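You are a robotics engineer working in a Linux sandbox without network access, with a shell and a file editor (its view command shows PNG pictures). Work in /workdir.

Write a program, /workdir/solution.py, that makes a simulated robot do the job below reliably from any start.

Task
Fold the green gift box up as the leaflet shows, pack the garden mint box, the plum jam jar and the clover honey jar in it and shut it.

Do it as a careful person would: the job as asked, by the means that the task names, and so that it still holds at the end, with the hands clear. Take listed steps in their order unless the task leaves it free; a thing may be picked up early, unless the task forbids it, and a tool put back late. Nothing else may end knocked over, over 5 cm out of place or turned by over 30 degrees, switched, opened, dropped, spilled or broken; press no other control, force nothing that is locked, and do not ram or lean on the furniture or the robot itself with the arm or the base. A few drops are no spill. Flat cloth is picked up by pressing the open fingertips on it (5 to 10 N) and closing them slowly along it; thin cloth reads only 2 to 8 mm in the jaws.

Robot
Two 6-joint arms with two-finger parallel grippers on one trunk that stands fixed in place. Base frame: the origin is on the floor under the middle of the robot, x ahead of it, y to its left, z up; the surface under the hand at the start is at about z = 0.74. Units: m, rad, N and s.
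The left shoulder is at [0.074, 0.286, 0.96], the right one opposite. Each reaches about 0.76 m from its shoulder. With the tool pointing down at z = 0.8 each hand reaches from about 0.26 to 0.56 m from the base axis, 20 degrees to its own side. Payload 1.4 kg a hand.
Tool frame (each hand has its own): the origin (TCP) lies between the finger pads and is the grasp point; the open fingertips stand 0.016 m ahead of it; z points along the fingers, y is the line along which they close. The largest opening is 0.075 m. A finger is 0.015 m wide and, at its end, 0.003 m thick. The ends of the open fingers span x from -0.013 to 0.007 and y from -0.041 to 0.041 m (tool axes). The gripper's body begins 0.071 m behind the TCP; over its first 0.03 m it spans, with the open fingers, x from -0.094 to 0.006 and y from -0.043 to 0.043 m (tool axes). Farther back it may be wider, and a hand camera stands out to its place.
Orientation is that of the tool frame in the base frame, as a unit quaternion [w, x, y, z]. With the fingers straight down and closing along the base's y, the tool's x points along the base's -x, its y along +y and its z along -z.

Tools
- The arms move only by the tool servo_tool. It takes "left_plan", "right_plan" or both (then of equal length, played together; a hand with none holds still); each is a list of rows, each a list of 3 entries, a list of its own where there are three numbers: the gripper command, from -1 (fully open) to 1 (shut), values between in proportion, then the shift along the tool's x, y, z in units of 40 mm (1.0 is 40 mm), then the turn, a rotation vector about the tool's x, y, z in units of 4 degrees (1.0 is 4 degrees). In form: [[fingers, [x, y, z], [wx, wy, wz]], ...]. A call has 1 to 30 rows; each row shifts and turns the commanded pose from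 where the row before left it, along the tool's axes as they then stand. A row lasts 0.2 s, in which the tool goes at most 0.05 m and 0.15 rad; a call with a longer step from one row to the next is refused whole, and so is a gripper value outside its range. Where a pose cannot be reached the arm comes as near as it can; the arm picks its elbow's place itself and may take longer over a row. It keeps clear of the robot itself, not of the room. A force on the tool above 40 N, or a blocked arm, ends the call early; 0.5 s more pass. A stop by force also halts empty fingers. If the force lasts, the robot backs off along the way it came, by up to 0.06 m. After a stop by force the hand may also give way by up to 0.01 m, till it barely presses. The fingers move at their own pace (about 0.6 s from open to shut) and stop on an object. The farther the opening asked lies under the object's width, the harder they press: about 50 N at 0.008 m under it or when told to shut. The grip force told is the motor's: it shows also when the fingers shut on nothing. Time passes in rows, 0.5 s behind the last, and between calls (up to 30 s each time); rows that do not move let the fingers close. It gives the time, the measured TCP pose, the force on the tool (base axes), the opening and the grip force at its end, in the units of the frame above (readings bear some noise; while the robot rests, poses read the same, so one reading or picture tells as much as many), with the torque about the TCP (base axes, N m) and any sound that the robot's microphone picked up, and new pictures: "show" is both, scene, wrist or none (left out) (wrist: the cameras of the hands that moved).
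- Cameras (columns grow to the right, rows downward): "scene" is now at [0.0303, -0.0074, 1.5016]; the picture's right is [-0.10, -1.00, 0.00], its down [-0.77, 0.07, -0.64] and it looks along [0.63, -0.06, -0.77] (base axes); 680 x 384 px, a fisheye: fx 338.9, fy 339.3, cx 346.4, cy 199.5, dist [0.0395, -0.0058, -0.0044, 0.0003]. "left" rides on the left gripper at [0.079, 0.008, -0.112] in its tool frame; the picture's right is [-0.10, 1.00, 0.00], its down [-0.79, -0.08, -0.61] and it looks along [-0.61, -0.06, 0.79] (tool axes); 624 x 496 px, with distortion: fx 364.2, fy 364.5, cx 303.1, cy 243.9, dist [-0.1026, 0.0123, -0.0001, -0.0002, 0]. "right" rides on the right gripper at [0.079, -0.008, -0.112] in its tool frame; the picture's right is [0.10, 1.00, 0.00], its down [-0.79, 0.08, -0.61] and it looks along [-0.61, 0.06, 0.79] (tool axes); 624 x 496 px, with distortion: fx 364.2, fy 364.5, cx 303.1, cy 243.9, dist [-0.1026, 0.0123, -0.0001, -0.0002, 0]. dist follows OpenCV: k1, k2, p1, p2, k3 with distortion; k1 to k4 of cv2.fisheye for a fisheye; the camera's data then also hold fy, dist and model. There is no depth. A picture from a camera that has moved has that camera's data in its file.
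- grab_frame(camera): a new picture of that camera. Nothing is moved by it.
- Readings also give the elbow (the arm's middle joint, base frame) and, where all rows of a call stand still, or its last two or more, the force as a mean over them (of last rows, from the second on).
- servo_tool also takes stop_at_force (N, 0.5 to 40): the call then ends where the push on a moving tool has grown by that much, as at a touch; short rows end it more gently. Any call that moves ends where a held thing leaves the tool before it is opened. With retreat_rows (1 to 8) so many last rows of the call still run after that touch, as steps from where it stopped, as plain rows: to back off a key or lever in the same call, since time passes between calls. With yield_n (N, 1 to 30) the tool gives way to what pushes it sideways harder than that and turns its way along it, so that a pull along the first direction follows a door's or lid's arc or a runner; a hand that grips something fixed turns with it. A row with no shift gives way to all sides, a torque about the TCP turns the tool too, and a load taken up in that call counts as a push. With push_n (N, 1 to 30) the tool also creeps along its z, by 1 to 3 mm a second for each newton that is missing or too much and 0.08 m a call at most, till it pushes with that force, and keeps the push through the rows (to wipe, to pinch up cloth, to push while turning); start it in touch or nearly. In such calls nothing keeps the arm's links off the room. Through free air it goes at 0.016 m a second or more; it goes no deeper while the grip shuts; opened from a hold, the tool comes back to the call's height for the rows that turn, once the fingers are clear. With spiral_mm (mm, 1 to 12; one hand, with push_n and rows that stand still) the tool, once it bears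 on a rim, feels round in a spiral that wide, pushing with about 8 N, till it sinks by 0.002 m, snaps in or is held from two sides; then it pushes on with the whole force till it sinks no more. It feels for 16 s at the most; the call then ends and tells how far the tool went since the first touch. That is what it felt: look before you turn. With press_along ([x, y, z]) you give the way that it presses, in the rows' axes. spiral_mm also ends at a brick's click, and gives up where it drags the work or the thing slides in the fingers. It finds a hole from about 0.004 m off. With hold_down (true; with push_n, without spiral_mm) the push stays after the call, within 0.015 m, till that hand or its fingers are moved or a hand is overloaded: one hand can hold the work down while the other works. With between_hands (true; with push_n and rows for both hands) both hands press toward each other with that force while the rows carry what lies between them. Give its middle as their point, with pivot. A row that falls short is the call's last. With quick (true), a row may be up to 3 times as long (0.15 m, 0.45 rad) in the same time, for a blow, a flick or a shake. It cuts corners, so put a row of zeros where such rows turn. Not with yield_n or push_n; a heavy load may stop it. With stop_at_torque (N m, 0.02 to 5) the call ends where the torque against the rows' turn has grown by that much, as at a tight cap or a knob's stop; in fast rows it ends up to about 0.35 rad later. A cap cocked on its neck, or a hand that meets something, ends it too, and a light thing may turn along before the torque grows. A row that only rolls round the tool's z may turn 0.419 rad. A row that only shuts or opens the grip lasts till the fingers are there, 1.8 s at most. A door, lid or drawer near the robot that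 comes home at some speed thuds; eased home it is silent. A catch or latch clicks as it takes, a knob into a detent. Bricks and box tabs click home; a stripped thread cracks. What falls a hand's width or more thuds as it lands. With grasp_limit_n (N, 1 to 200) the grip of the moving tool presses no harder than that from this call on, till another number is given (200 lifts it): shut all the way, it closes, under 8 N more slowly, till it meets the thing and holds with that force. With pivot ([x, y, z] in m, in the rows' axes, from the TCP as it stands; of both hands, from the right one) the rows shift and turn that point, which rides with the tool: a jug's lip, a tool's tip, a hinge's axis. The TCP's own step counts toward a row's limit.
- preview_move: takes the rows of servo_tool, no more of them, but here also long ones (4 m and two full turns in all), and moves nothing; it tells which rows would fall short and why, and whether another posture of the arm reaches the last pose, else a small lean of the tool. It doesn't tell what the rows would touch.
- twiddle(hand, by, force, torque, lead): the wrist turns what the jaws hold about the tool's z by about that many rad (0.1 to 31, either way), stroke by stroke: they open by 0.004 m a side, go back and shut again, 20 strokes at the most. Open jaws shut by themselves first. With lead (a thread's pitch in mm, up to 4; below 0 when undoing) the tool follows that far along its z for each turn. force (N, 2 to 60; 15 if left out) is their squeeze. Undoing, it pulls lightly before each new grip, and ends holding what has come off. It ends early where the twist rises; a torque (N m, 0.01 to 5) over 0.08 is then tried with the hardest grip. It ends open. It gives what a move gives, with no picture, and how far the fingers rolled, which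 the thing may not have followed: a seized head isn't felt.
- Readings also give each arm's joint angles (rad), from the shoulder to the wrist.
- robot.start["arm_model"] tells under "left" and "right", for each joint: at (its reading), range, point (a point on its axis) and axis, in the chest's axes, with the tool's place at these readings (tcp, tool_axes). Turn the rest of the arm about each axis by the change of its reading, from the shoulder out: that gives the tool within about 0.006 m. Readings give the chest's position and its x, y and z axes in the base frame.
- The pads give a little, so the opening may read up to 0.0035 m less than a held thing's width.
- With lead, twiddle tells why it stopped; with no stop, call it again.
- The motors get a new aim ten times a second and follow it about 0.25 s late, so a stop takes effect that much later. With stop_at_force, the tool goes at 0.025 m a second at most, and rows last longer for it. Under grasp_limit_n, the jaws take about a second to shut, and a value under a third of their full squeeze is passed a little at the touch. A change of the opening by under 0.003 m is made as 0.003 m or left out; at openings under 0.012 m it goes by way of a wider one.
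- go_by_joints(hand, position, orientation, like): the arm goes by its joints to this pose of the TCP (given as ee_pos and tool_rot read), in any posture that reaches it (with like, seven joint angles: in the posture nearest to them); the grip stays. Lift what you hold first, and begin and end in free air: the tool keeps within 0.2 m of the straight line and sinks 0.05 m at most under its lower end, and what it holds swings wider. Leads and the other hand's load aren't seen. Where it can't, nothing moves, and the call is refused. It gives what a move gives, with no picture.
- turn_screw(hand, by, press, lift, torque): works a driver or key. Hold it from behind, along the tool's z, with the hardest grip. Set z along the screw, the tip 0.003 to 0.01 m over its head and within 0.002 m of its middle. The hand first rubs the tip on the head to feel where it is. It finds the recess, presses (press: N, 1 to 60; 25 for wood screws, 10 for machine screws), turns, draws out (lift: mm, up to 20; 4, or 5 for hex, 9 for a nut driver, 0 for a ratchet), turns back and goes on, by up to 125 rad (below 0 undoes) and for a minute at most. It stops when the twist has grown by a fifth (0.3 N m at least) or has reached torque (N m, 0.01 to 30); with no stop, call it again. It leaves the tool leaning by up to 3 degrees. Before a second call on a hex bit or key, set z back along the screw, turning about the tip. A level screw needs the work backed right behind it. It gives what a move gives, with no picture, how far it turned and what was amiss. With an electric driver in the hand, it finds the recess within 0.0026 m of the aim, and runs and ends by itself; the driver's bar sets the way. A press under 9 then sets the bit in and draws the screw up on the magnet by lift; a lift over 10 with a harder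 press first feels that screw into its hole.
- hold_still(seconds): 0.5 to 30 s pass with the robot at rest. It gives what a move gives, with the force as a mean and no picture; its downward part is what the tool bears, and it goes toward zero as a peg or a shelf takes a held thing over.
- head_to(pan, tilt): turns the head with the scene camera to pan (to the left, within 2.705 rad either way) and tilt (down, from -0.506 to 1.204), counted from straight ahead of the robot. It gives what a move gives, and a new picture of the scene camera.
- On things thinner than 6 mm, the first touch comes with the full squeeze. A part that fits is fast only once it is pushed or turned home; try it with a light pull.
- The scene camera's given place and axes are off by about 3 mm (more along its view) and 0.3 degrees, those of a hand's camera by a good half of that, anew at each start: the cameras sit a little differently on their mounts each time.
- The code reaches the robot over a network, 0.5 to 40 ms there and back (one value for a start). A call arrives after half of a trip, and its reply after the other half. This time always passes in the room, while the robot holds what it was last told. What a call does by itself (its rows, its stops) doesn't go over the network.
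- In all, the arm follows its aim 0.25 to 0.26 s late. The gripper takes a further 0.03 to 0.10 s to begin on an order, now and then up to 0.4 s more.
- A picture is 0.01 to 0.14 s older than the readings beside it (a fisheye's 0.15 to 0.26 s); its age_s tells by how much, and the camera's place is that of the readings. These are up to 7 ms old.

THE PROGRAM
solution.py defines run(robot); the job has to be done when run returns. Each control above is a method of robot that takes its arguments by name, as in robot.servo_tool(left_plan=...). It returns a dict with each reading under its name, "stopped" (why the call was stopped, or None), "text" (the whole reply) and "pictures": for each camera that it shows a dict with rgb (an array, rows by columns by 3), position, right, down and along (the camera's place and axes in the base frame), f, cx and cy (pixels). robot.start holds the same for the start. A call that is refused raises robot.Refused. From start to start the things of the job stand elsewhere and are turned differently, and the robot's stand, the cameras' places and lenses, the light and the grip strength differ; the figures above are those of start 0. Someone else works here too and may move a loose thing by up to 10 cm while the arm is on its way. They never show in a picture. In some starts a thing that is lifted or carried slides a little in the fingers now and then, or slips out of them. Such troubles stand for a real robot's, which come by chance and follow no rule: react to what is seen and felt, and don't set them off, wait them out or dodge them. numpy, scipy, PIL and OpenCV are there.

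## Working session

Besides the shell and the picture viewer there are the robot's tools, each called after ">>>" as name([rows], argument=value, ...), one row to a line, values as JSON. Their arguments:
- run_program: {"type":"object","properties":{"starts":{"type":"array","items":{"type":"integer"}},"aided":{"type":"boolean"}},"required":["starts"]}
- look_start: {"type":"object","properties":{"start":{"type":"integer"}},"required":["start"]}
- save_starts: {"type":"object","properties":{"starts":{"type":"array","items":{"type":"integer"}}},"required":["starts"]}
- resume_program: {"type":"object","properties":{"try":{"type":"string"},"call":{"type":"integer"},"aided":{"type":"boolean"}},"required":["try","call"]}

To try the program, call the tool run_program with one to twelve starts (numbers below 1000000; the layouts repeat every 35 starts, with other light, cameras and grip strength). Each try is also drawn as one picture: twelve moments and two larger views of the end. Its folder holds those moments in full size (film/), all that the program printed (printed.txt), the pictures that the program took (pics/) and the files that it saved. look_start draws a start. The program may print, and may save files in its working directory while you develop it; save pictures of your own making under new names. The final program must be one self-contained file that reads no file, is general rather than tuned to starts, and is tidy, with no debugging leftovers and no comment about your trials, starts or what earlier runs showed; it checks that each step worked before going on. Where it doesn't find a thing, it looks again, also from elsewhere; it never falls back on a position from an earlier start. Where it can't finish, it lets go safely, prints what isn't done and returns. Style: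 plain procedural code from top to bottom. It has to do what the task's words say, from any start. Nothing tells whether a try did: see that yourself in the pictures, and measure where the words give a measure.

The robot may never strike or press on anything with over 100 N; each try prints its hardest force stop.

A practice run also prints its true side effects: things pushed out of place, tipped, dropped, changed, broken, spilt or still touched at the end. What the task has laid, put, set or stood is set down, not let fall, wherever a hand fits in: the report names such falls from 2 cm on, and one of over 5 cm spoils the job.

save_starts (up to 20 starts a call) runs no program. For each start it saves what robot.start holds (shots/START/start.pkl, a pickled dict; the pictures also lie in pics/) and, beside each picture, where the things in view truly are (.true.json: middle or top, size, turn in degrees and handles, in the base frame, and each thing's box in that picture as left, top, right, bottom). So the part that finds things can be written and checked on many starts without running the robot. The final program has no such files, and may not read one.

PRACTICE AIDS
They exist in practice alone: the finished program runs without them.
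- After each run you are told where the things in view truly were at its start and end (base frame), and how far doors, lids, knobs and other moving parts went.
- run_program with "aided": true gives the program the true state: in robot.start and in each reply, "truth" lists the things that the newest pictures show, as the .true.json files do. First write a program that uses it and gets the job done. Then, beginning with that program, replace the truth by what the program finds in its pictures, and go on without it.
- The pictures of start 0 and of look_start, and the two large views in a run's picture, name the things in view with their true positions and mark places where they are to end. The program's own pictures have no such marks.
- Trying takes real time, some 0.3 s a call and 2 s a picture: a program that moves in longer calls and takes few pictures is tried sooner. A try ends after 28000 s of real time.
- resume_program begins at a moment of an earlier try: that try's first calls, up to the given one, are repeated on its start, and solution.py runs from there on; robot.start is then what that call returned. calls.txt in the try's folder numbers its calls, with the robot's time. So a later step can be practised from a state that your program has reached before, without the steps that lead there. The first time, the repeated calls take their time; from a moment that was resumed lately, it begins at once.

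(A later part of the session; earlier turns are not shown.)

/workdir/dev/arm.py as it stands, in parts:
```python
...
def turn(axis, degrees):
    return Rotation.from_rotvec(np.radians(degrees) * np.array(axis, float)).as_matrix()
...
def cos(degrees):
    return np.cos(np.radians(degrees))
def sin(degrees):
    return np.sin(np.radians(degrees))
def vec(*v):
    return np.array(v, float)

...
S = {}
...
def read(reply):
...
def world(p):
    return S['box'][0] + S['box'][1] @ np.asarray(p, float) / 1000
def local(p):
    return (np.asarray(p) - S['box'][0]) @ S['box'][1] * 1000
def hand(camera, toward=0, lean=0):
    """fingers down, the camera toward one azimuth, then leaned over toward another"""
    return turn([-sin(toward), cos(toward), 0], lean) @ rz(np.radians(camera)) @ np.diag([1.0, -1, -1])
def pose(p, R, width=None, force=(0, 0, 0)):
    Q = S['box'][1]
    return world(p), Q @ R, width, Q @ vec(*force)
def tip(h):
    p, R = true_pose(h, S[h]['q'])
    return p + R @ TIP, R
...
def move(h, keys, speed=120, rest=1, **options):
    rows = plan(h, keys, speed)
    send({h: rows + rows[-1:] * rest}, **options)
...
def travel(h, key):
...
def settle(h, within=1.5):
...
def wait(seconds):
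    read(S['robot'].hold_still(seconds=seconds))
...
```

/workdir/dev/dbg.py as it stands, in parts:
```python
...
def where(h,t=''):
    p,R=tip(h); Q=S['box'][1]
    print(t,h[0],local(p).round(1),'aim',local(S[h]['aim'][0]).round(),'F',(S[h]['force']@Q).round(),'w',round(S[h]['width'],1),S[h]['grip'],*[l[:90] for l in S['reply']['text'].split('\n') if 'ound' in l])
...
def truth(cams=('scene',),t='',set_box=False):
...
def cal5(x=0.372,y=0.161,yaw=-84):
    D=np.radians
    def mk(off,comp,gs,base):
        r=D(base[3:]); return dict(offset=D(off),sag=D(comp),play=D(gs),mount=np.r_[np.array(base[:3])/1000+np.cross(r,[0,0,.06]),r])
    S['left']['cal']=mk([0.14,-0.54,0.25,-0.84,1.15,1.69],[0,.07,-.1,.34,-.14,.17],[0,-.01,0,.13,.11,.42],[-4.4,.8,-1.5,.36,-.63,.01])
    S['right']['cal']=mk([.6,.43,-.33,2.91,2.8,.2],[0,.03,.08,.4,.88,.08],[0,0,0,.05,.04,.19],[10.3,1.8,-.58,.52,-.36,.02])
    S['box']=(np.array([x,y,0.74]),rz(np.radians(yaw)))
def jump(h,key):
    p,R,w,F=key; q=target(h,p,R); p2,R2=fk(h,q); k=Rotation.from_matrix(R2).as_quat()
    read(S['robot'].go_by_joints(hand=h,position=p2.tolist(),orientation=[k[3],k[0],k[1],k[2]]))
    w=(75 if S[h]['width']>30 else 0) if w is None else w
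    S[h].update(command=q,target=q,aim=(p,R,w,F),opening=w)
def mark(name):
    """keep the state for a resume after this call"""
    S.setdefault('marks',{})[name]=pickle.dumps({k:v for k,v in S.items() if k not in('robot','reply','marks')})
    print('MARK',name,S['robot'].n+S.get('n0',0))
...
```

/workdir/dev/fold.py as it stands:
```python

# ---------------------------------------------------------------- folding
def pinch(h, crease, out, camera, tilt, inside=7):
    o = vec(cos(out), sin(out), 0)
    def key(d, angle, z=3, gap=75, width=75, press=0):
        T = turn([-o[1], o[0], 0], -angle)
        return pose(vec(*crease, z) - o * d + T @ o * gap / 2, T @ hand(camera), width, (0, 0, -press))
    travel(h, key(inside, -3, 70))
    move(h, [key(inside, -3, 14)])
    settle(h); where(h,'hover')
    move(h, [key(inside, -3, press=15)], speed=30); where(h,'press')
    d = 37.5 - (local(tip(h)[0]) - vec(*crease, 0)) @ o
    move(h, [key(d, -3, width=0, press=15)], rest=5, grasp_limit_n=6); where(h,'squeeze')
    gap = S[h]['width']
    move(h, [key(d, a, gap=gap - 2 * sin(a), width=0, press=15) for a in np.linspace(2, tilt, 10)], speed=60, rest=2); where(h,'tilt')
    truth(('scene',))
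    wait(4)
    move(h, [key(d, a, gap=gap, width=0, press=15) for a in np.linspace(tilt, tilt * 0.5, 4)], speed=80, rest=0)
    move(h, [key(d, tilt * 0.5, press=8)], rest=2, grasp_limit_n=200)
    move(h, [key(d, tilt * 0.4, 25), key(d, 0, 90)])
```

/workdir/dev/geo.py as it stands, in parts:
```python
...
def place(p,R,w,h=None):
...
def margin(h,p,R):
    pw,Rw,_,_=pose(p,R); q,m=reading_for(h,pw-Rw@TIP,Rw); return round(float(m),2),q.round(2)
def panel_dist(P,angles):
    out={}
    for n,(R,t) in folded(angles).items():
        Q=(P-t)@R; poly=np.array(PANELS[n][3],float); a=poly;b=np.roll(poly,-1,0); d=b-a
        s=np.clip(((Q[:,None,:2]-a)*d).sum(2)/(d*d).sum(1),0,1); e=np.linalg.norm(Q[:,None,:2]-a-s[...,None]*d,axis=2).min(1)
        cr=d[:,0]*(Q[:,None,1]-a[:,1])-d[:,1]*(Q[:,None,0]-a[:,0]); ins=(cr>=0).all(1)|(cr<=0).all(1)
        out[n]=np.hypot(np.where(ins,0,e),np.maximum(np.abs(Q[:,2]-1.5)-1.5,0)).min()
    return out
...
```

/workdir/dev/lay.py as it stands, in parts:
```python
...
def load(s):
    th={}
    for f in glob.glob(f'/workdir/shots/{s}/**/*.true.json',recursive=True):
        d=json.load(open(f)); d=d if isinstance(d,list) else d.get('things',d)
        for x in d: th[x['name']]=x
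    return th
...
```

View /workdir/dev/t.jpg

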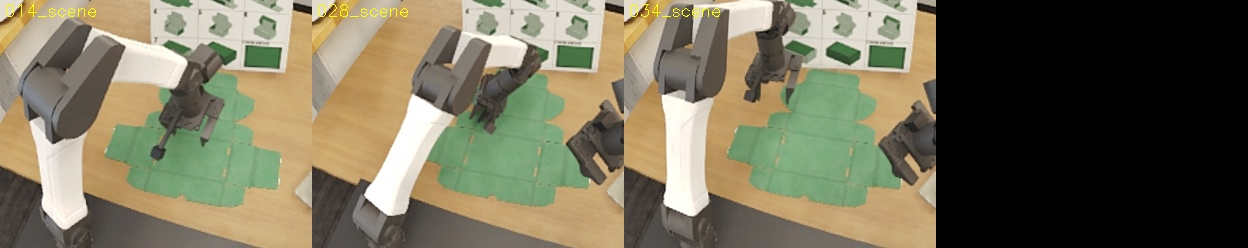

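```bash
cd /workdir/dev; python3 lay.py | cut -c1-900; cat old/an7.py; ls ../runs/010_start5; cat old/e6.py | head -30
```

```text
dict_keys(['green gift box', 'garden mint box', 'green gift box inside', 'plum jam jar', 'clover honey jar', 'preserves tray', 'green gift box front wall', 'green gift box right front ear', 'green gift box left front ear', 'green gift box right outer wall', 'green gift box right inner wall', 'green gift box right wall top', 'green gift box left outer wall', 'green gift box left wall top', 'green gift box back wall', 'green gift box left inner wall'])
{'green gift box': {'name': 'green gift box', 'centre': [0.42, 0.139, 0.741], 'size': [0.196, 0.118, 0.003], 'yaw': -61.0, 'tilt': 0, 'foot_top_z': [0.74, 0.743], 'box': [303, 105, 506, 265]}, 'preserves tray': {'name': 'preserves tray', 'centre': [0.412, -0.294, 0.745], 'size': [0.13, 0.27, 0.011], 'yaw': -112.0, 'tilt': 0, 'foot_top_z': [0.74, 0.751], 'box': [-38, 89, 104, 298]}}
import pickle
exec(open('base.py').read())
np.set_printoptions(suppress=True,linewidth=200,precision=3)
from scipy.optimize import least_squares
X,OK=pickle.load(open('pvx.pkl','rb'))
P=np.array([x[0] for x in X]); R=np.array([x[1] for x in X])
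K=4
def dist(v,P,R):
    ds=[]; o=v[4*K:]
    for k in range(K):
        c=P+R@v[4*k:4*k+3]; r=v[4*k+3]
        d1=np.linalg.norm(np.maximum(0,np.c_[c[:,0]-o[0],np.abs(c[:,1])-o[1],np.abs(c[:,2]-o[2])-o[3]]),axis=1)-r
        d2=np.linalg.norm(np.c_[c[:,0]-0.06,c[:,1]-.3,np.maximum(0,c[:,2]-o[5])],axis=1)-r-o[4]
        ds+=[d1,d2]
    return np.array(ds)
best=None
rng=np.random.default_rng(0)
lo=np.r_[[-.1,-.08,-.3,0.02]*K,.05,.2,.7,0.0,0,.9]; hi=np.r_[[.1,.08,.02,0.14]*K,.2,.6,1,.2,.12,1.2]
for t in range(30):
    v0=np.clip(np.array([0,0,-0.02,.05, -.044,0.02,-.1,.08,-.044,-0.02,-.1,.08, -.044,0,-.18,.07, .12,.35,.87,.03,.06,.98])+rng.normal(0,.015,4*K+6),lo+1e-4,hi-1e-4)
    r=least_squares(lambda v:np.r_[dist(v,P,R).min(0),0.02*(v-v0)],v0,loss='soft_l1',f_scale=0.004,bounds=(lo,hi))
    if best is None or r.cost<best.cost: best=r
v=best.x; d=dist(v,P,R); print(v[:4*K].reshape(K,4),v[4*K:], np.percentile(d.min(0),[0,2,10,50,90,98,100]), np.bincount(d.argmin(0)))
i=np.argsort(-d.min(0))[:12]; print(np.c_[P[i],R[i][:,:,2],R[i][:,:,0],d.min(0)[i]])
calls.txt
film
film.png
log.pkl
out.txt
pics
printed.txt
pv.pkl
solution.py
import re
def main(robot):
    jump('right',[0.25,-0.55,1.0],DOWN); jump('left',[0.4,0.2,0.9],DOWN)
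    take(robot.hold_still(seconds=1))
    p0,R0=fk('left',S['left']['qc'])
    def pv(poses):
        p,R=p0,R0; rows=[]
        for p2,R2 in poses:
            rows.append([-1,[float(v) for v in R.T@(p2-p)/0.04],[float(v) for v in Rot.from_matrix(R.T@R2).as_rotvec()/np.radians(4)]]); p,R=p2,R2
        return robot.preview_move(left_plan=rows)
    rng=np.random.default_rng(0); out=[]
    while len(out)<260:
        y=rng.uniform(-0.05,0.5); z=rng.uniform(0.755,0.9); a=rng.uniform(0,2*np.pi)
        R=rv(np.array([np.cos(a),np.sin(a),0])*rng.uniform(0,0.8))@Rz(rng.uniform(-2,2))@DOWN
        ps=[(np.array([x,y,z]),R) for x in np.linspace(0.40,0.14,30)]
        if ik('left',*ps[0])[1]<0.03 or ik('left',*ps[12])[1]<0.03: continue
        out.append((ps,pv(ps)['text']))
    pickle.dump(out,open('pv.pkl','wb'))
```

View /workdir/dev/t.png

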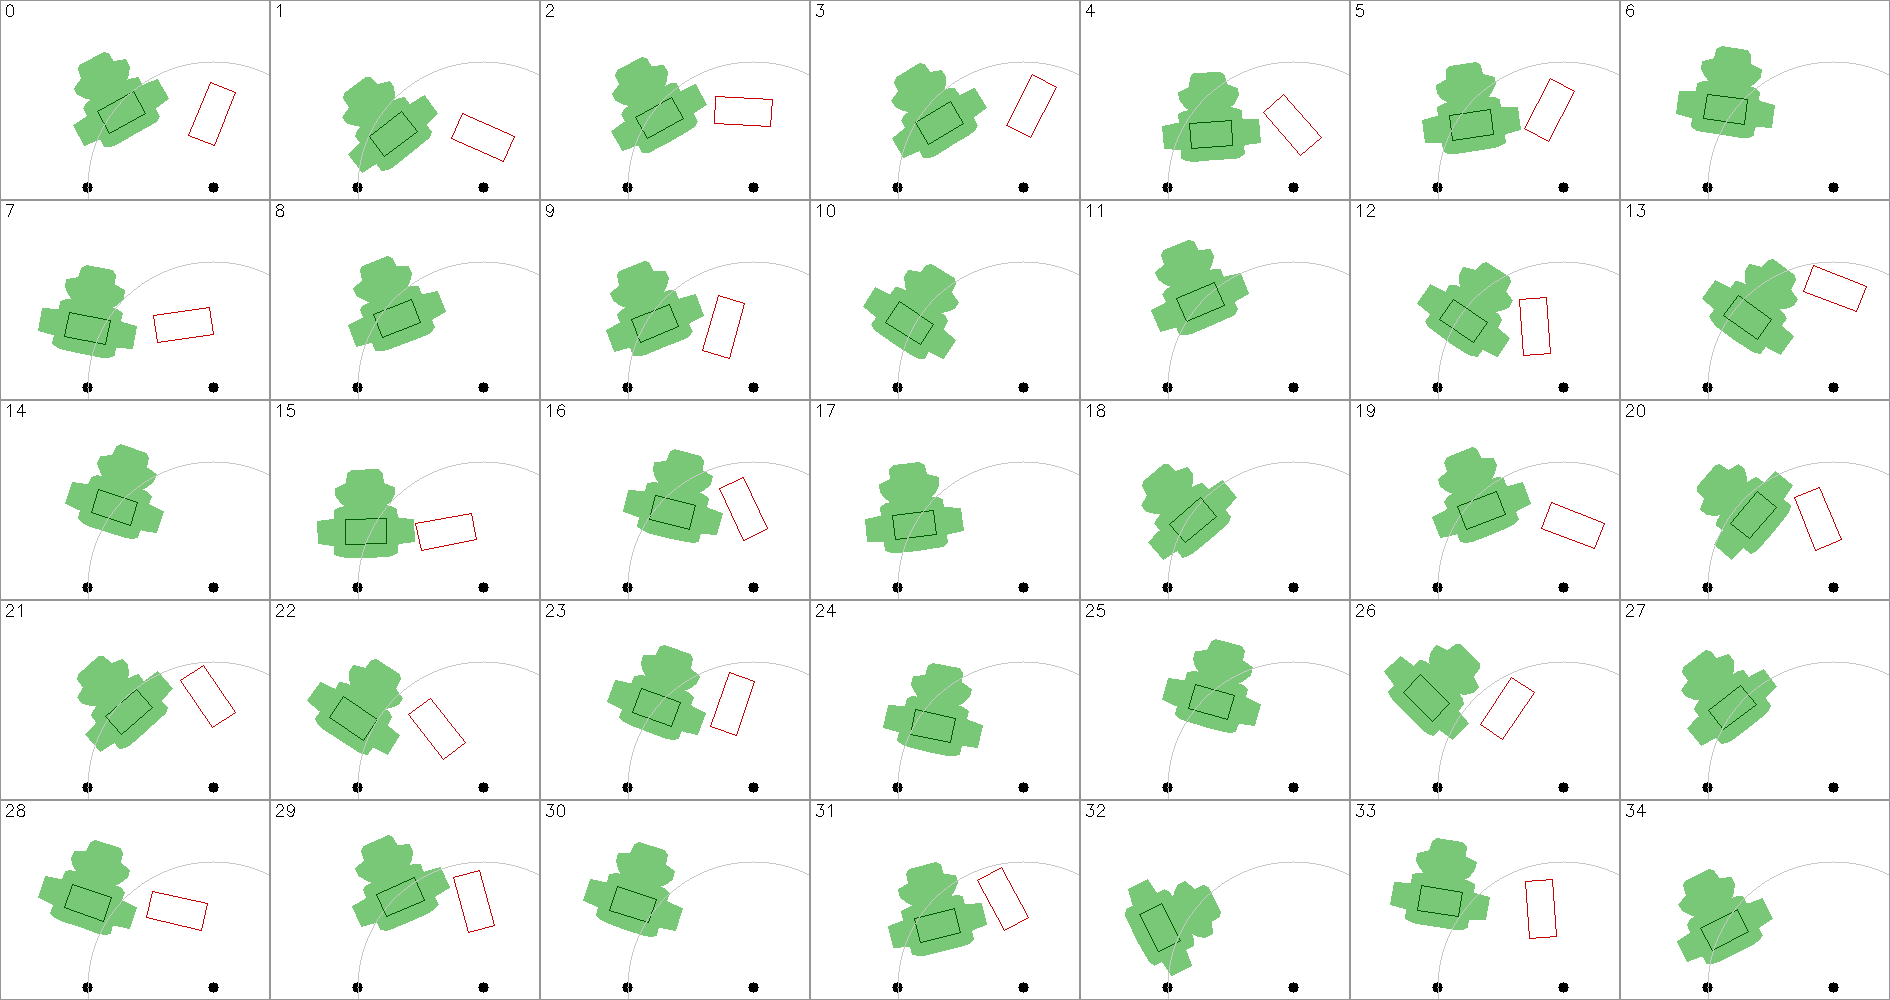

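```bash
cd /workdir/dev; sed "s/open('base.py')/open('old\/base.py')/" old/an7.py > /tmp/a7.py; timeout 500 python3 /tmp/a7.py | head -12; python3 - <<'EOF'
import pickle,numpy as np
X,OK=pickle.load(open('/workdir/dev/pvx.pkl','rb'))
P=np.array([x[0] for x in X]); R=np.array([x[1] for x in X])
print(len(X),len(OK))
for y0 in np.arange(-.05,.5,.05):
    m=(P[:,1]>y0)&(P[:,1]<y0+.05); b=P+R@[-.044,0,-.13]
    print(round(y0,2),m.sum(),np.percentile(np.minimum(P[m,0],b[m,0]),[0,50,100]).round(3) if m.any() else '')
EOF
```

```text
[[ 0.004 -0.041  0.008  0.03 ]
 [-0.03   0.022 -0.033  0.075]
 [-0.019 -0.036 -0.052  0.061]
 [ 0.089  0.009 -0.124  0.038]] [0.14  0.414 0.826 0.021 0.03  1.01 ] [-0.021 -0.012 -0.007  0.     0.006  0.011  0.018] [34  1 84  3 66  1 20 20]
[[ 0.275  0.268  0.784  0.356  0.136 -0.924  0.373 -0.928  0.007  0.018]
 [ 0.149  0.452  0.873 -0.324  0.549 -0.77  -0.463 -0.802 -0.376  0.014]
 [ 0.254  0.144  0.761  0.006  0.06  -0.998  0.321  0.945  0.059  0.013]
 [ 0.203  0.315  0.851 -0.228  0.387 -0.894 -0.608 -0.773 -0.179  0.012]
 [ 0.23   0.254  0.841  0.095  0.067 -0.993 -0.928  0.367 -0.064  0.012]
 [ 0.257  0.324  0.777 -0.039 -0.018 -0.999  0.403 -0.915  0.001  0.011]
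 [ 0.23   0.235  0.844  0.273  0.282 -0.92  -0.87   0.481 -0.111  0.011]
 [ 0.171  0.281  0.895 -0.171  0.35  -0.921 -0.577 -0.793 -0.194  0.011]
229 20
-0.05 12 [0.146 0.2   0.286]
0.0 12 [0.158 0.195 0.222]
0.05 11 [0.149 0.221 0.285]
0.1 25 [0.17  0.207 0.284]
0.15 20 [0.149 0.199 0.238]
0.2 20 [0.155 0.205 0.233]
0.25 33 [0.135 0.208 0.298]
0.3 27 [0.158 0.207 0.247]
0.35 28 [0.147 0.206 0.292]
0.4 25 [0.149 0.19  0.299]
0.45 16 [0.147 0.183 0.219]
```

```bash
cd /workdir/dev; cat > g2.py <<'EOF'
from geo import *
import itertools
def free(G):
    P=np.vstack(list(G.values())); out=[]
    for n in ('lid','right wing','tuck','left wing'):
        a=None
        for lid in range(-60,1,5):
            d=panel_dist(P[::2],{'back':139,'lid':lid})[n]
            if d<4: a=lid; break
        out.append(139+a if a is not None else 139)
    D=panel_dist(P[::2],{'back':139,'lid':-25})
    return out,round(D['back']),round(D['right back ear']),round(min(v[:,2].min() for k,v in G.items() if k[0]!='f'))
if __name__=='__main__':
  for (x,y),az,lean,side in itertools.product(((20,-15),(50,-25)),(-15,-30,-45),(52,),(90,-90)):
    R=hand(az+side,az,lean); p=(x,y,5); m=[]
    for yaw in(-65,-80):
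        cal5(.385,.2,yaw); m.append(margin('right',p,R)[0])
    G=place(p,R,0,'right'); print((x,y),az,lean,side,m,free(G),'minx',round(min(world(q)[0] for k in('plate','wrist','arm') for q in G[k][::3] if q[2]<200),3))
EOF
python3 g2.py
```

```text
(20, -15) -15 52 90 [-0.18, 0.13] ([119, 79, 139, 139], 24, 31, 18) minx 0.236
(20, -15) -15 52 -90 [0.75, 0.95] ([79, 79, 139, 139], 0, 0, 18) minx 0.316
(20, -15) -30 52 90 [0.11, 0.37] ([129, 79, 139, 139], 28, 38, 18) minx 0.206
(20, -15) -30 52 -90 [0.94, 0.74] ([79, 79, 139, 139], 0, 0, 18) minx 0.277
(20, -15) -45 52 90 [0.36, 0.59] ([134, 114, 139, 139], 32, 60, 18) minx 0.185
(20, -15) -45 52 -90 [0.75, 0.52] ([104, 79, 139, 139], 7, 5, 18) minx 0.242
(50, -25) -15 52 90 [-0.24, 0.1] ([129, 124, 139, 139], 34, 40, 18) minx 0.23
(50, -25) -15 52 -90 [0.72, 0.92] ([129, 79, 139, 139], 0, 0, 18) minx 0.31
(50, -25) -30 52 90 [0.07, 0.35] ([134, 134, 139, 139], 38, 47, 18) minx 0.2
(50, -25) -30 52 -90 [0.9, 0.77] ([134, 79, 139, 139], 12, 2, 18) minx 0.27
(50, -25) -45 52 90 [0.32, 0.57] ([139, 139, 139, 139], 41, 52, 18) minx 0.178
(50, -25) -45 52 -90 [0.79, 0.54] ([134, 89, 139, 139], 26, 20, 18) minx 0.235
```

```bash
cd /workdir/dev; cat > fold.py <<'EOF'

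# ---------------------------------------------------------------- folding
def pinch(h, crease, out, length, camera, tilt, inside=7):
    o = vec(cos(out), sin(out), 0)
    start = min(75, length + inside + 7)
    def key(d, angle, z=3, gap=start, width=start, press=0):
        T = turn([-o[1], o[0], 0], -angle)
        return pose(vec(*crease, z) - o * d + T @ o * gap / 2, T @ hand(camera), width, (0, 0, -press))
    travel(h, key(inside, -3, 70))
    move(h, [key(inside, -3, 14)])
    settle(h); where(h,'hover')
    move(h, [key(inside, -3, press=18)], speed=30); where(h,'press')
    d = start / 2 - (local(tip(h)[0]) - vec(*crease, 0)) @ o
    move(h, [key(d, -3, gap=length + d, width=0, press=18)], rest=5, grasp_limit_n=14); where(h,'squeeze')
    gap = S[h]['width'] + 2
    move(h, [key(d, a, gap=gap - 2 * sin(a), width=0, press=18) for a in np.linspace(2, tilt, 10)], speed=60, rest=2, grasp_limit_n=8); where(h,'tilt')
    truth(('scene',))
    move(h, [key(d, a, gap=gap, width=0, press=18) for a in np.linspace(tilt, tilt * 0.5, 4)], speed=80, rest=0)
    move(h, [key(d, tilt * 0.5, gap=75, width=75, press=8)], rest=2, grasp_limit_n=200)
    move(h, [key(d, tilt * 0.4, 25, 75, 75), key(d, 0, 90, 75, 75)])
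def hold(h, p, R, press=25):
    travel(h, pose(vec(*p, 90) - R[:, 2] * [40, 40, 0], R, 0))
    move(h, [pose((*p, 16), R)])
    settle(h, 2.5)
    move(h, [pose((*p, 4), R, 0, (0, 0, -press))], speed=30); where(h,'hold')
def let_go(h, height=90):
    p, R, w, F = S[h]['aim']
    move(h, [(p, R, w, F * 0), (p + [0, 0, 0.02], R, w, F * 0), (p + [0, 0, height / 1000] - R[:, 2] * [0.05, 0.05, 0], R, w, F * 0)])
EOF
python3 - <<'EOF'
s=open('/workdir/dev/e13.py').read()
a=s.index("    pinch("); b=s.index("    def low")
s=s[:a]+"""    pinch('left',(-94.9,88),180,54.5,-90,38,7); truth(('scene',),'rel',True)
    hold('right',(10,10),hand(-35,-35,33))
"""+s[b:]
open('/workdir/dev/e13.py','w').write(s)
EOF
./mk e13.py
```

```text
sim time 35 near body []
```

>>> resume_program(try="011_start5", call=10, aided=true)

```text
start 5: the program ran to its end; ended at 44 s after 25 calls; force stops 1, the hardest at 40 N; side effects: gift box is still touched; gift box left back ear is still touched; picture: runs/022_start5/film.png
truly, at the start (base frame, m): green gift box middle [0.359, 0.138, 0.741], turned -82.0 degrees; garden mint box middle [0.359, -0.195, 0.758], turned 62.0 degrees; green gift box inside top [0.363, 0.138, 0.743], turned -82.0 degrees; plum jam jar middle [0.505, -0.274, 0.764], turned 62.0 degrees; clover honey jar middle [0.432, -0.234, 0.764], turned 62.0 degrees; green gift box front wall middle [0.27, 0.125, 0.741], turned to 0.0 degrees (shut 90.0, open 0.0); green gift box right front ear middle [0.288, 0.005, 0.741], turned to -0.0 degrees (shut 90.0, open 0.0); green gift box right outer wall middle [0.378, 0.009, 0.741], turned to -0.0 degrees (shut 90.0, open 0.0); green gift box right wall top middle [0.383, -0.026, 0.741],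 turned to 0.0 degrees (shut 90.0, open 0.0); green gift box back wall middle [0.449, 0.151, 0.741], turned to -0.0 degrees (shut 90.0, open 0.0); preserves tray middle [0.43, -0.233, 0.745], turned 62.0 degrees; green gift box right back ear middle [0.465, 0.03, 0.741], turned to 0.0 degrees (shut 90.0, open 0.0); green gift box right inner wall middle [0.388, -0.06, 0.741], turned to 0.0 degrees (shut 90.0, open 0.0); green gift box left front ear middle [0.253, 0.245, 0.741], turned to -0.0 degrees (shut 90.0, open 0.0); green gift box left outer wall middle [0.34, 0.266, 0.741], turned to -0.0 degrees (shut 90.0, open 0.0); green gift box left back ear middle [0.43, 0.27, 0.741], turned to 0.0 degrees (shut 90.0, open 0.0)
truly, at the end (base frame, m): green gift box middle [0.372, 0.16, 0.741], turned -84.0 degrees; green gift box inside top [0.376, 0.16, 0.743], turned -84.0 degrees; plum jam jar middle [0.505, -0.274, 0.764], turned 62.0 degrees; green gift box left back ear middle [0.447, 0.288, 0.753], turned to 25.6 degrees (shut 90.0, open 0.0); green gift box left lid wing middle [0.538, 0.29, 0.742], turned to 0.2 degrees (shut 90.0, open 0.0); green gift box back wall middle [0.462, 0.17, 0.742], turned to -0.0 degrees (shut 90.0, open 0.0); green gift box front wall middle [0.282, 0.15, 0.742], turned to 0.0 degrees (shut 90.0, open 0.0); green gift box right outer wall middle [0.386, 0.031, 0.742], turned to 0.0 degrees (shut 90.0, open 0.0); green gift box left outer wall middle [0.357, 0.289, 0.742], turned to 0.0 degrees (shut 90.0, open 0.0); green gift box left wall top middle [0.353, 0.324, 0.742], turned to -0.0 degrees (shut 90.0, open 0.0); green gift box lid middle [0.55, 0.18, 0.742], turned to 0.0 degrees (shut 90.0, open 0.0); green gift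 box right back ear middle [0.474, 0.049, 0.742], turned to 0.0 degrees (shut 90.0, open 0.0); green gift box right front ear middle [0.297, 0.029, 0.742], turned to 0.0 degrees (shut 90.0, open 0.0); green gift box right wall top middle [0.39, -0.004, 0.742], turned to 0.0 degrees (shut 90.0, open 0.0); green gift box left inner wall middle [0.349, 0.358, 0.742], turned to -0.0 degrees (shut 90.0, open 0.0); green gift box left front ear middle [0.27, 0.27, 0.742], turned to 0.0 degrees (shut 90.0, open 0.0)
truly, parts that move: green gift box front wall turns from 90 (shut) to 0 (open) degrees: 0 at the start, 0 to 0 on the way, 0 at the end; green gift box right front ear turns from 90 (shut) to 0 (open) degrees: -0 at the start, -0 to -0 on the way, 0 at the end; green gift box right outer wall turns from 90 (shut) to 0 (open) degrees: -0 at the start, -0 to -0 on the way, 0 at the end; green gift box right wall top turns from 90 (shut) to 0 (open) degrees: 0 at the start, 0 to 0 on the way, 0 at the end; green gift box back wall turns from 90 (shut) to 0 (open) degrees: -0 at the start, -0 to -0 on the way, -0 at the end; green gift box right back ear turns from 90 (shut) to 0 (open) degrees: 0 at the start, 0 to 0 on the way, 0 at the end; green gift box right inner wall turns from 90 (shut) to 0 (open) degrees: 0 at the start, 0 to 0 on the way, 0 at the end; green gift box left front ear turns from 90 (shut) to 0 (open) degrees: -0 at the start, -0 to -0 on the way, 0 at the end
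Traceback (most recent call last):
  File "solution.py", line 321, in run
    try: main(robot)
         ~~~~^^^^^^^
  File "solution.py", line 338, in main
    move(h,[low((-110,95,3),192,62,0,(3,0,-3)),low((-80,98,3),192,62,0,(6,0,-2))],speed=50,rest=2); where(h,'in'); truth(('scene','left'))
    ~~~~^^^^^^^^^^^^^^^^^^^^^^^^^^^^^^^^^^^^^^^^^^^^^^^^^^^^^^^^^^^^^^^^^^^^^^^^^^^^^^^^^^^^^^^^^^
  File "solution.py", line 173, in move
    send({h: rows + rows[-1:] * rest}, **options)
    ~~~~^^^^^^^^^^^^^^^^^^^^^^^^^^^^^^^^^^^^^^^^^
  File "solution.py", line 133, in send
    raise RuntimeError(str(reply['stopped']) + ' '.join(l for l in reply['text'].split('\n') if 'reach' in l))
RuntimeError: stopped in row 10 (left hand): the force on the tool passed its limit at 40 N (the readings are from after the stop); the commanded pose is now the measured one
```

```bash
cd /workdir/dev; rm t.jpg; ./pr 022; CROP=130,70,330 python3 sh.py 022 scene,left 4 0.5
```

```text
== /workdir/runs/022_start5
hover l [-121.3 87.7 11.3] aim [-122. 88. 12.] F [-0. 1. 1.] w 68.0 0.0
press l [-123.9 87.9 1.8] aim [-122. 88. 1.] F [2. 3. 18.] w 67.6 0.0
squeeze l [-122.6 86.8 1.1] aim [-119. 88. 1.] F [-1. 1. 15.] w 57.6 10.8
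tilt l [-114.6 86.6 19.4] aim [-113. 88. 21.] F [-3. 1. 17.] w 50.8 8.3
 T #9 ([0.372, 0.161, 0.742], -84.0, 0) lbe=40
 T rel #13 ([0.372, 0.159, 0.742], -84.0, 0) lbe=16
hold r [18.1 1.9 -7.8] aim [10. 10. 4.] F [3. -3. 27.] w 0.0 41.3
hover l [-153.4 93.4 47.2] aim [-154. 95. 47.] F [-0. 0. 1.] w 74.8 0.0
down l [-155.2 97.3 36.3] aim [-149. 96. 36.] F [-3. -0. 5.] w 74.4 0.0
 T #24 ([0.372, 0.16, 0.741], -84.0, 0) lbe=16
MARK a 24
Traceback (most recent call last):
 File "solution.py", line 321, in run
 try: main(robot)
 ~~~~^^^^^^^
 File "solution.py", line 338, in main
 move(h,[low((-110,95,3),192,62,0,(3,0,-3)),low((-80,98,3),192,62,0,(6,0,-2))],speed=50,rest=2); where(h,'in'); truth(('scene','left'))
 ~~~~^^^^^^^^^^^^^^^^^^^^^^^^^^^^^^^^^^^^^^^^^^^^^^^^^^^^^^^^^^^^^^^^^^^^^^^^^^^^^^^^^^^^^^^^^^
 File "solution.py", line 173, in move
 send({h: rows + rows[-1:] * rest}, **options)
 ~~~~^^^^^^^^^^^^^^^^^^^^^^^^^^^^^^^^^^^^^^^^^
 File "solution.py", line 133, in send
 raise RuntimeError(str(reply['stopped']) + ' '.join(l for l in reply['text'].split('\n') if 'reach' in l))
RuntimeError: stopped in row 10 (left hand): the force on the tool passed its limit at 40 N (the readings are from after the stop); the commanded pose is now the measured one
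```

View /workdir/dev/t.jpg

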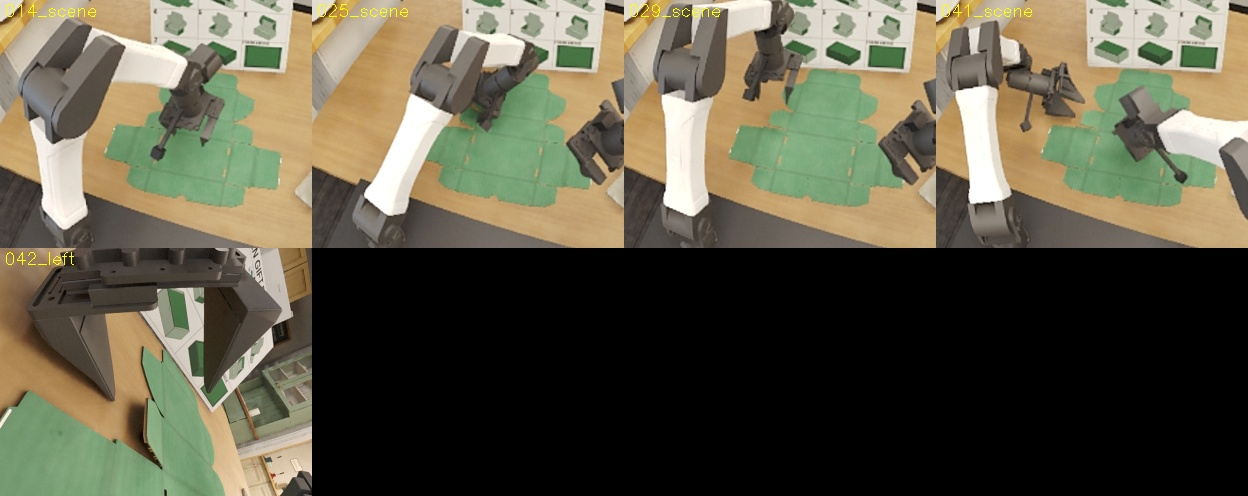

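```bash
cd /workdir/dev; cat > lg.py <<'EOF'
import pickle,glob,cv2,numpy as np
def load(run):
    return pickle.load(open(sorted(glob.glob('/workdir/runs/'+run+'*'))[-1]+'/log.pkl','rb'))
def rgb(p):
    p=dict(p); p['rgb']=cv2.imdecode(p['rgb'],1)[:,:,::-1].copy()
    for k in('position','right','down','along','dist'): p[k]=np.array(p[k],float)
    return p
EOF
python3 - <<'EOF'
from geo import *
from lg import *
L=load('022'); n,name,kw,r=L[-1]; print(r['text'][:900]); read(r); p,R=tip('left'); print(local(p+R@[.007,.0375,0]).round(1))
EOF
ls ../runs/022_start5/film
```

```text
time_s: 44.5
left_ee_pos: [0.469, 0.2719, 0.7815]
left_tool_rot: [0.074, -0.154, 0.856, -0.488]
left_wrist_force: [-1.4, -1.2, -0.7]
left_torque: [-0.05, 0.02, 0.01]
left_width: 0.0748
left_gripper_force: 0.2
left_joint angles: [-0.293, 0.953, 0.0, 1.616, 0.515, 0.541, 0.096]
left_elbow: [0.2851, 0.368, 1.1131]
right_ee_pos: [0.3726, 0.15, 0.7668]
right_tool_rot: [0.255, -0.486, 0.818, 0.174]
right_wrist_force: [-1.4, -4.1, 8.4]
right_torque: [-0.06, 0.0, -0.01]
right_width: 0.0
right_gripper_force: 41.3
right_joint angles: [0.937, 0.92, 0.0, 1.443, 0.161, 1.456, -0.098]
right_elbow: [0.196, -0.1151, 1.12]
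left joints allow a turn about the tool's z of: [2.269, -1.92]
chest position: [-0.0, -0.0001, 0.9599]
chest axes: [[1.0, -0.0001, 0.0001], [0.0001, 1.0, 0.0001], [-0.0001, -0.0001, 1.0]]
head pan, tilt: [0.298, 1.002]
stops so far: 1, the hardest at 40 N
stopped in row 10 (left hand):
[-106.4  100.7    3.8]
00_11s.png
01_11s.png
02_17s.png
03_17s.png
04_24s.png
05_24s.png
06_29s.png
07_34s.png
08_39s.png
09_39s.png
10_42s.png
11_44s.png
```

```bash
cd /workdir/dev
cat > fold.py <<'EOF'

# ---------------------------------------------------------------- folding
def pinch(h, crease, out, length, R, tilt, inside=7):
    o = vec(cos(out), sin(out), 0)
    start = min(75, length + inside + 7)
    def key(d, angle, z=3, gap=start, width=start, press=0):
        T = turn([-o[1], o[0], 0], -angle)
        return pose(vec(*crease, z) - o * d + T @ (o * gap / 2 + [0, 0, 7 * max(0, -R[2, 0])]), T @ R, width, (0, 0, -press))
    travel(h, key(inside, -3, 70))
    move(h, [key(inside, -3, 14)])
    settle(h); where(h,'hover')
    move(h, [key(inside, -3, press=18)], speed=30); where(h,'press')
    d = start / 2 - (local(tip(h)[0]) - vec(*crease, 0)) @ o
    move(h, [key(d, -3, gap=length + d, width=0, press=18)], rest=5, grasp_limit_n=14); where(h,'squeeze')
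    gap = S[h]['width'] + 2
    move(h, [key(d, a, gap=gap - 2 * sin(a), width=0, press=18) for a in np.linspace(2, tilt, 10)], speed=60, rest=2, grasp_limit_n=8); where(h,'tilt')
    move(h, [key(d, a, gap=gap, width=0, press=18) for a in np.linspace(tilt, tilt * 0.5, 4)], speed=80, rest=0)
    move(h, [key(d, tilt * 0.5, gap=75, width=75, press=8)], rest=2, grasp_limit_n=200)
    move(h, [key(d, tilt * 0.4, 25, 75, 75), key(d, 0, 90, 75, 75)])
def hold(h, p, R, press=25):
    travel(h, pose(vec(*p, 90) - R[:, 2] * [40, 40, 0], R, 0))
    move(h, [pose((*p, 16), R)])
    settle(h, 2.5)
    move(h, [pose((*p, 4), R, 0, (0, 0, -press))], speed=30); where(h,'hold')
def let_go(h, height=90):
    p, R, w, F = S[h]['aim']
    move(h, [(p, R, w, F * 0), (p + [0, 0, 0.02], R, w, F * 0), (p + [0, 0, height / 1000] - R[:, 2] * [0.05, 0.05, 0], R, w, F * 0)])
EOF
cat > e13.py <<'EOF'
def low(p,az,lean,roll,F=(0,0,0),w=75):
    R=hand(az+90,az,lean)@turn([0,0,1],roll); return pose(vec(*p)-R@[7,w/2,0],R,w,F)
def on(th,r,x=-72): return vec(x,59+r*cos(th)+1.5*sin(th),1.5+r*sin(th)-1.5*cos(th))
def push(th,r): return vec(0,-sin(th),cos(th))*(60+1.4*th)/r
def main(robot):
    cal5()
    jump('right',pose((200,-60,160),hand(-30,-30,33),0)); jump('left',pose((-120,120,120),hand(-90),75)); wait(.5)
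    pinch('left',(-87.1,190),180,53.4,hand(-90,-90,15),38,7); truth(('scene',),'rel',True)
    hold('right',(75,-25),hand(-120,-30,50))
    h='left'
    travel(h,low((-175,172,70),190,65,0)); move(h,[low((-160,176,8),190,65,0)]); settle(h); where(h,'hover')
    mark('a')
    move(h,[low((-110,176,8),190,65,0),low((-72,176,9),190,66,0,(1,0,0))],speed=60,rest=2); where(h,'in'); truth(('scene','left'))
    for th,az,lean,roll,r in((15,188,74,0,110),(30,188,76,8,82),(50,188,78,20,76),(75,188,78,35,76)):
        move(h,[low(on(th,r),az,lean,roll,push(th,r))],speed=60,rest=2); where(h,'up%d'%th); truth(('scene',))
    mark('b')
    move(h,[low(on(50,76),188,78,20),low(on(22,80),188,76,5),low(on(22,80,-165),188,76,5)]); truth(('scene','left'))
    mark('c')
EOF
./mk e13.py
```

```text
sim time 41 near body []
UNREACHABLE left [-161.  182.  104.] [0.41 1.51 0.24 1.7  1.1  0.28]
UNREACHABLE left [-156.  183.   83.] [0.4  1.55 0.24 1.64 1.1  0.26]
UNREACHABLE left [-151.  184.   63.] [0.39 1.59 0.24 1.58 1.1  0.24]
UNREACHABLE left [-146.  186.   42.] [0.38 1.63 0.24 1.52 1.11 0.21]
UNREACHABLE left [-133.  139.   67.] [0.4  1.43 0.72 1.59 1.26 0.65]
UNREACHABLE left [-156.  139.   67.] [0.45 1.67 0.24 1.95 1.23 0.77]
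```

```bash
cd /workdir/dev; sed -i 's/,190,65,0/,205,65,0/g; s/,190,66,0/,203,66,0/; s/(15,188,74,0,110),(30,188,76,8,82),(50,188,78,20,76),(75,188,78,35,76)/(15,200,74,0,110),(30,195,76,8,82),(50,192,78,20,76),(75,190,78,35,76)/; s/low(on(50,76),188,78,20),low(on(22,80),188,76,5),low(on(22,80,-165),188,76,5)/low(on(50,76),192,78,20),low(on(22,80),196,74,5),low(on(22,80,-160),203,70,5)/' e13.py; ./mk e13.py
```

```text
sim time 38 near body []
```

>>> resume_program(try="011_start5", call=10, aided=true)

```text
start 5: the program ran to its end; ended at 58 s after 37 calls; force stops 0; side effects: gift box is still touched; picture: runs/023_start5/film.png
truly, at the start (base frame, m): green gift box middle [0.359, 0.138, 0.741], turned -82.0 degrees; garden mint box middle [0.359, -0.195, 0.758], turned 62.0 degrees; green gift box inside top [0.363, 0.138, 0.743], turned -82.0 degrees; plum jam jar middle [0.505, -0.274, 0.764], turned 62.0 degrees; clover honey jar middle [0.432, -0.234, 0.764], turned 62.0 degrees; green gift box front wall middle [0.27, 0.125, 0.741], turned to 0.0 degrees (shut 90.0, open 0.0); green gift box right front ear middle [0.288, 0.005, 0.741], turned to -0.0 degrees (shut 90.0, open 0.0); green gift box right outer wall middle [0.378, 0.009, 0.741], turned to -0.0 degrees (shut 90.0, open 0.0); green gift box right wall top middle [0.383, -0.026, 0.741], turned to 0.0 degrees (shut 90.0, open 0.0); green gift box back wall middle [0.449, 0.151, 0.741], turned to -0.0 degrees (shut 90.0, open 0.0); preserves tray middle [0.43, -0.233, 0.745], turned 62.0 degrees; green gift box right back ear middle [0.465, 0.03, 0.741], turned to 0.0 degrees (shut 90.0, open 0.0); green gift box right inner wall middle [0.388, -0.06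, 0.741], turned to 0.0 degrees (shut 90.0, open 0.0); green gift box left front ear middle [0.253, 0.245, 0.741], turned to -0.0 degrees (shut 90.0, open 0.0); green gift box left outer wall middle [0.34, 0.266, 0.741], turned to -0.0 degrees (shut 90.0, open 0.0); green gift box left back ear middle [0.43, 0.27, 0.741], turned to 0.0 degrees (shut 90.0, open 0.0)
truly, at the end (base frame, m): green gift box middle [0.368, 0.16, 0.741], turned -82.0 degrees; garden mint box middle [0.359, -0.195, 0.758], turned 62.0 degrees; green gift box inside top [0.372, 0.161, 0.743], turned -82.0 degrees; green gift box right outer wall middle [0.386, 0.032, 0.742], turned to 0.6 degrees (shut 90.0, open 0.0); green gift box left lid wing middle [0.518, 0.292, 0.796], turned to 13.4 degrees (shut 90.0, open 0.0); green gift box right front ear middle [0.297, 0.028, 0.742], turned to 0.4 degrees (shut 90.0, open 0.0); green gift box right wall top middle [0.391, -0.003, 0.742], turned to 0.0 degrees (shut 90.0, open 0.0); green gift box left back ear middle [0.437, 0.292, 0.754], turned to 0.2 degrees (shut 90.0, open 0.0); green gift box front wall middle [0.279, 0.148, 0.742], turned to 0.0 degrees (shut 90.0, open 0.0); green gift box right inner wall middle [0.396, -0.037, 0.743], turned to 0.0 degrees (shut 90.0, open 0.0); green gift box right back ear middle [0.471, 0.053, 0.754], turned to 0.0 degrees (shut 90.0, open 0.0); green gift box back wall middle [0.455, 0.173, 0.754], turned to 23.9 degrees (shut 90.0, open 0.0); green gift box lid middle [0.535, 0.184, 0.791], turned to 0.6 degrees (shut 90.0, open 0.0); green gift box left wall top middle [0.345, 0.323, 0.742], turned to 0.0 degrees (shut 90.0, open 0.0); green gift box left outer wall middle [0.35, 0.289,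 0.742], turned to 0.0 degrees (shut 90.0, open 0.0); green gift box left inner wall middle [0.34, 0.357, 0.742], turned to 0.0 degrees (shut 90.0, open 0.0)
truly, parts that move: green gift box front wall turns from 90 (shut) to 0 (open) degrees: 0 at the start, 0 to 0 on the way, 0 at the end; green gift box right front ear turns from 90 (shut) to 0 (open) degrees: -0 at the start, -0 to 0.4 on the way, 0.4 at the end; green gift box right outer wall turns from 90 (shut) to 0 (open) degrees: -0 at the start, -0 to 0.6 on the way, 0.6 at the end; green gift box right wall top turns from 90 (shut) to 0 (open) degrees: 0 at the start, 0 to 0 on the way, 0 at the end; green gift box back wall turns from 90 (shut) to 0 (open) degrees: -0 at the start, -0.1 to 61 on the way, 23.9 at the end; green gift box right back ear turns from 90 (shut) to 0 (open) degrees: 0 at the start, 0 to 0 on the way, 0 at the end; green gift box right inner wall turns from 90 (shut) to 0 (open) degrees: 0 at the start, 0 to 0 on the way, 0 at the end; green gift box left front ear turns from 90 (shut) to 0 (open) degrees: -0 at the start, -0 to -0 on the way, 0 at the end
```

```bash
cd /workdir/dev; rm t.jpg; ./pr 023; CROP=130,70,330 python3 sh.py 023 scene,left 4 0.5
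```

```text
== /workdir/runs/023_start5
hover l [-112.9 188.9 14.2] aim [-114. 190. 14.] F [-0. -0. -2.] w 67.0 0.1
press l [-116.2 182.6 2.1] aim [-114. 190. 3.] F [1. -1. 19.] w 66.8 0.0
squeeze l [-116. 183.3 2.6] aim [-112. 190. 3.] F [-1. -2. 16.] w 54.8 9.4
tilt l [-107. 183.2 19.6] aim [-103. 190. 22.] F [-3. -3. 19.] w 48.0 18.0
 T rel #14 ([0.372, 0.156, 0.742], -84.0, 0) llw=8
hold r [78.5 -31.3 -4.6] aim [75. -25. 4.] F [7. -4. 26.] w 0.0 41.0
hover l [-151.2 194. 41.6] aim [-149. 189. 42.] F [2. -3. 1.] w 75.0 0.1
MARK a 23
in l [-63.3 187.4 38.3] aim [-61. 188. 43.] F [-3. 2. -1.] w 75.0 0.1
 T #26 ([0.374, 0.157, 0.741], -85.0, 0) B=3 llw=24
up15 l [-68.7 178. 53.4] aim [-65. 176. 65.] F [-1. 4. -3.] w 75.0 0.1
 T #28 ([0.374, 0.157, 0.742], -85.0, 0) B=9 lid=3 llw=19
up30 l [-70.9 148.1 74.9] aim [-64. 135. 78.] F [-3. 6. -4.] w 75.0 0.2
 T #30 ([0.37, 0.16, 0.742], -83.0, 0) B=22 lid=5 llw=19 row=1
up50 l [-70. 118. 94.5] aim [-63. 105. 96.] F [-3. 6. -3.] w 75.0 0.1
 T #32 ([0.369, 0.16, 0.741], -82.0, 0) B=39 lid=5 llw=15 row=1
up75 l [-67.3 77.9 107.5] aim [-62. 66. 108.] F [-3. 6. -1.] w 75.0 0.2
 T #34 ([0.368, 0.16, 0.741], -82.0, 0) B=61 lid=5 llw=14 row=1
MARK b 34
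 T #37 ([0.368, 0.16, 0.741], -82.0, 0) B=24 lid=1 llw=13 row=1
MARK c 37
```

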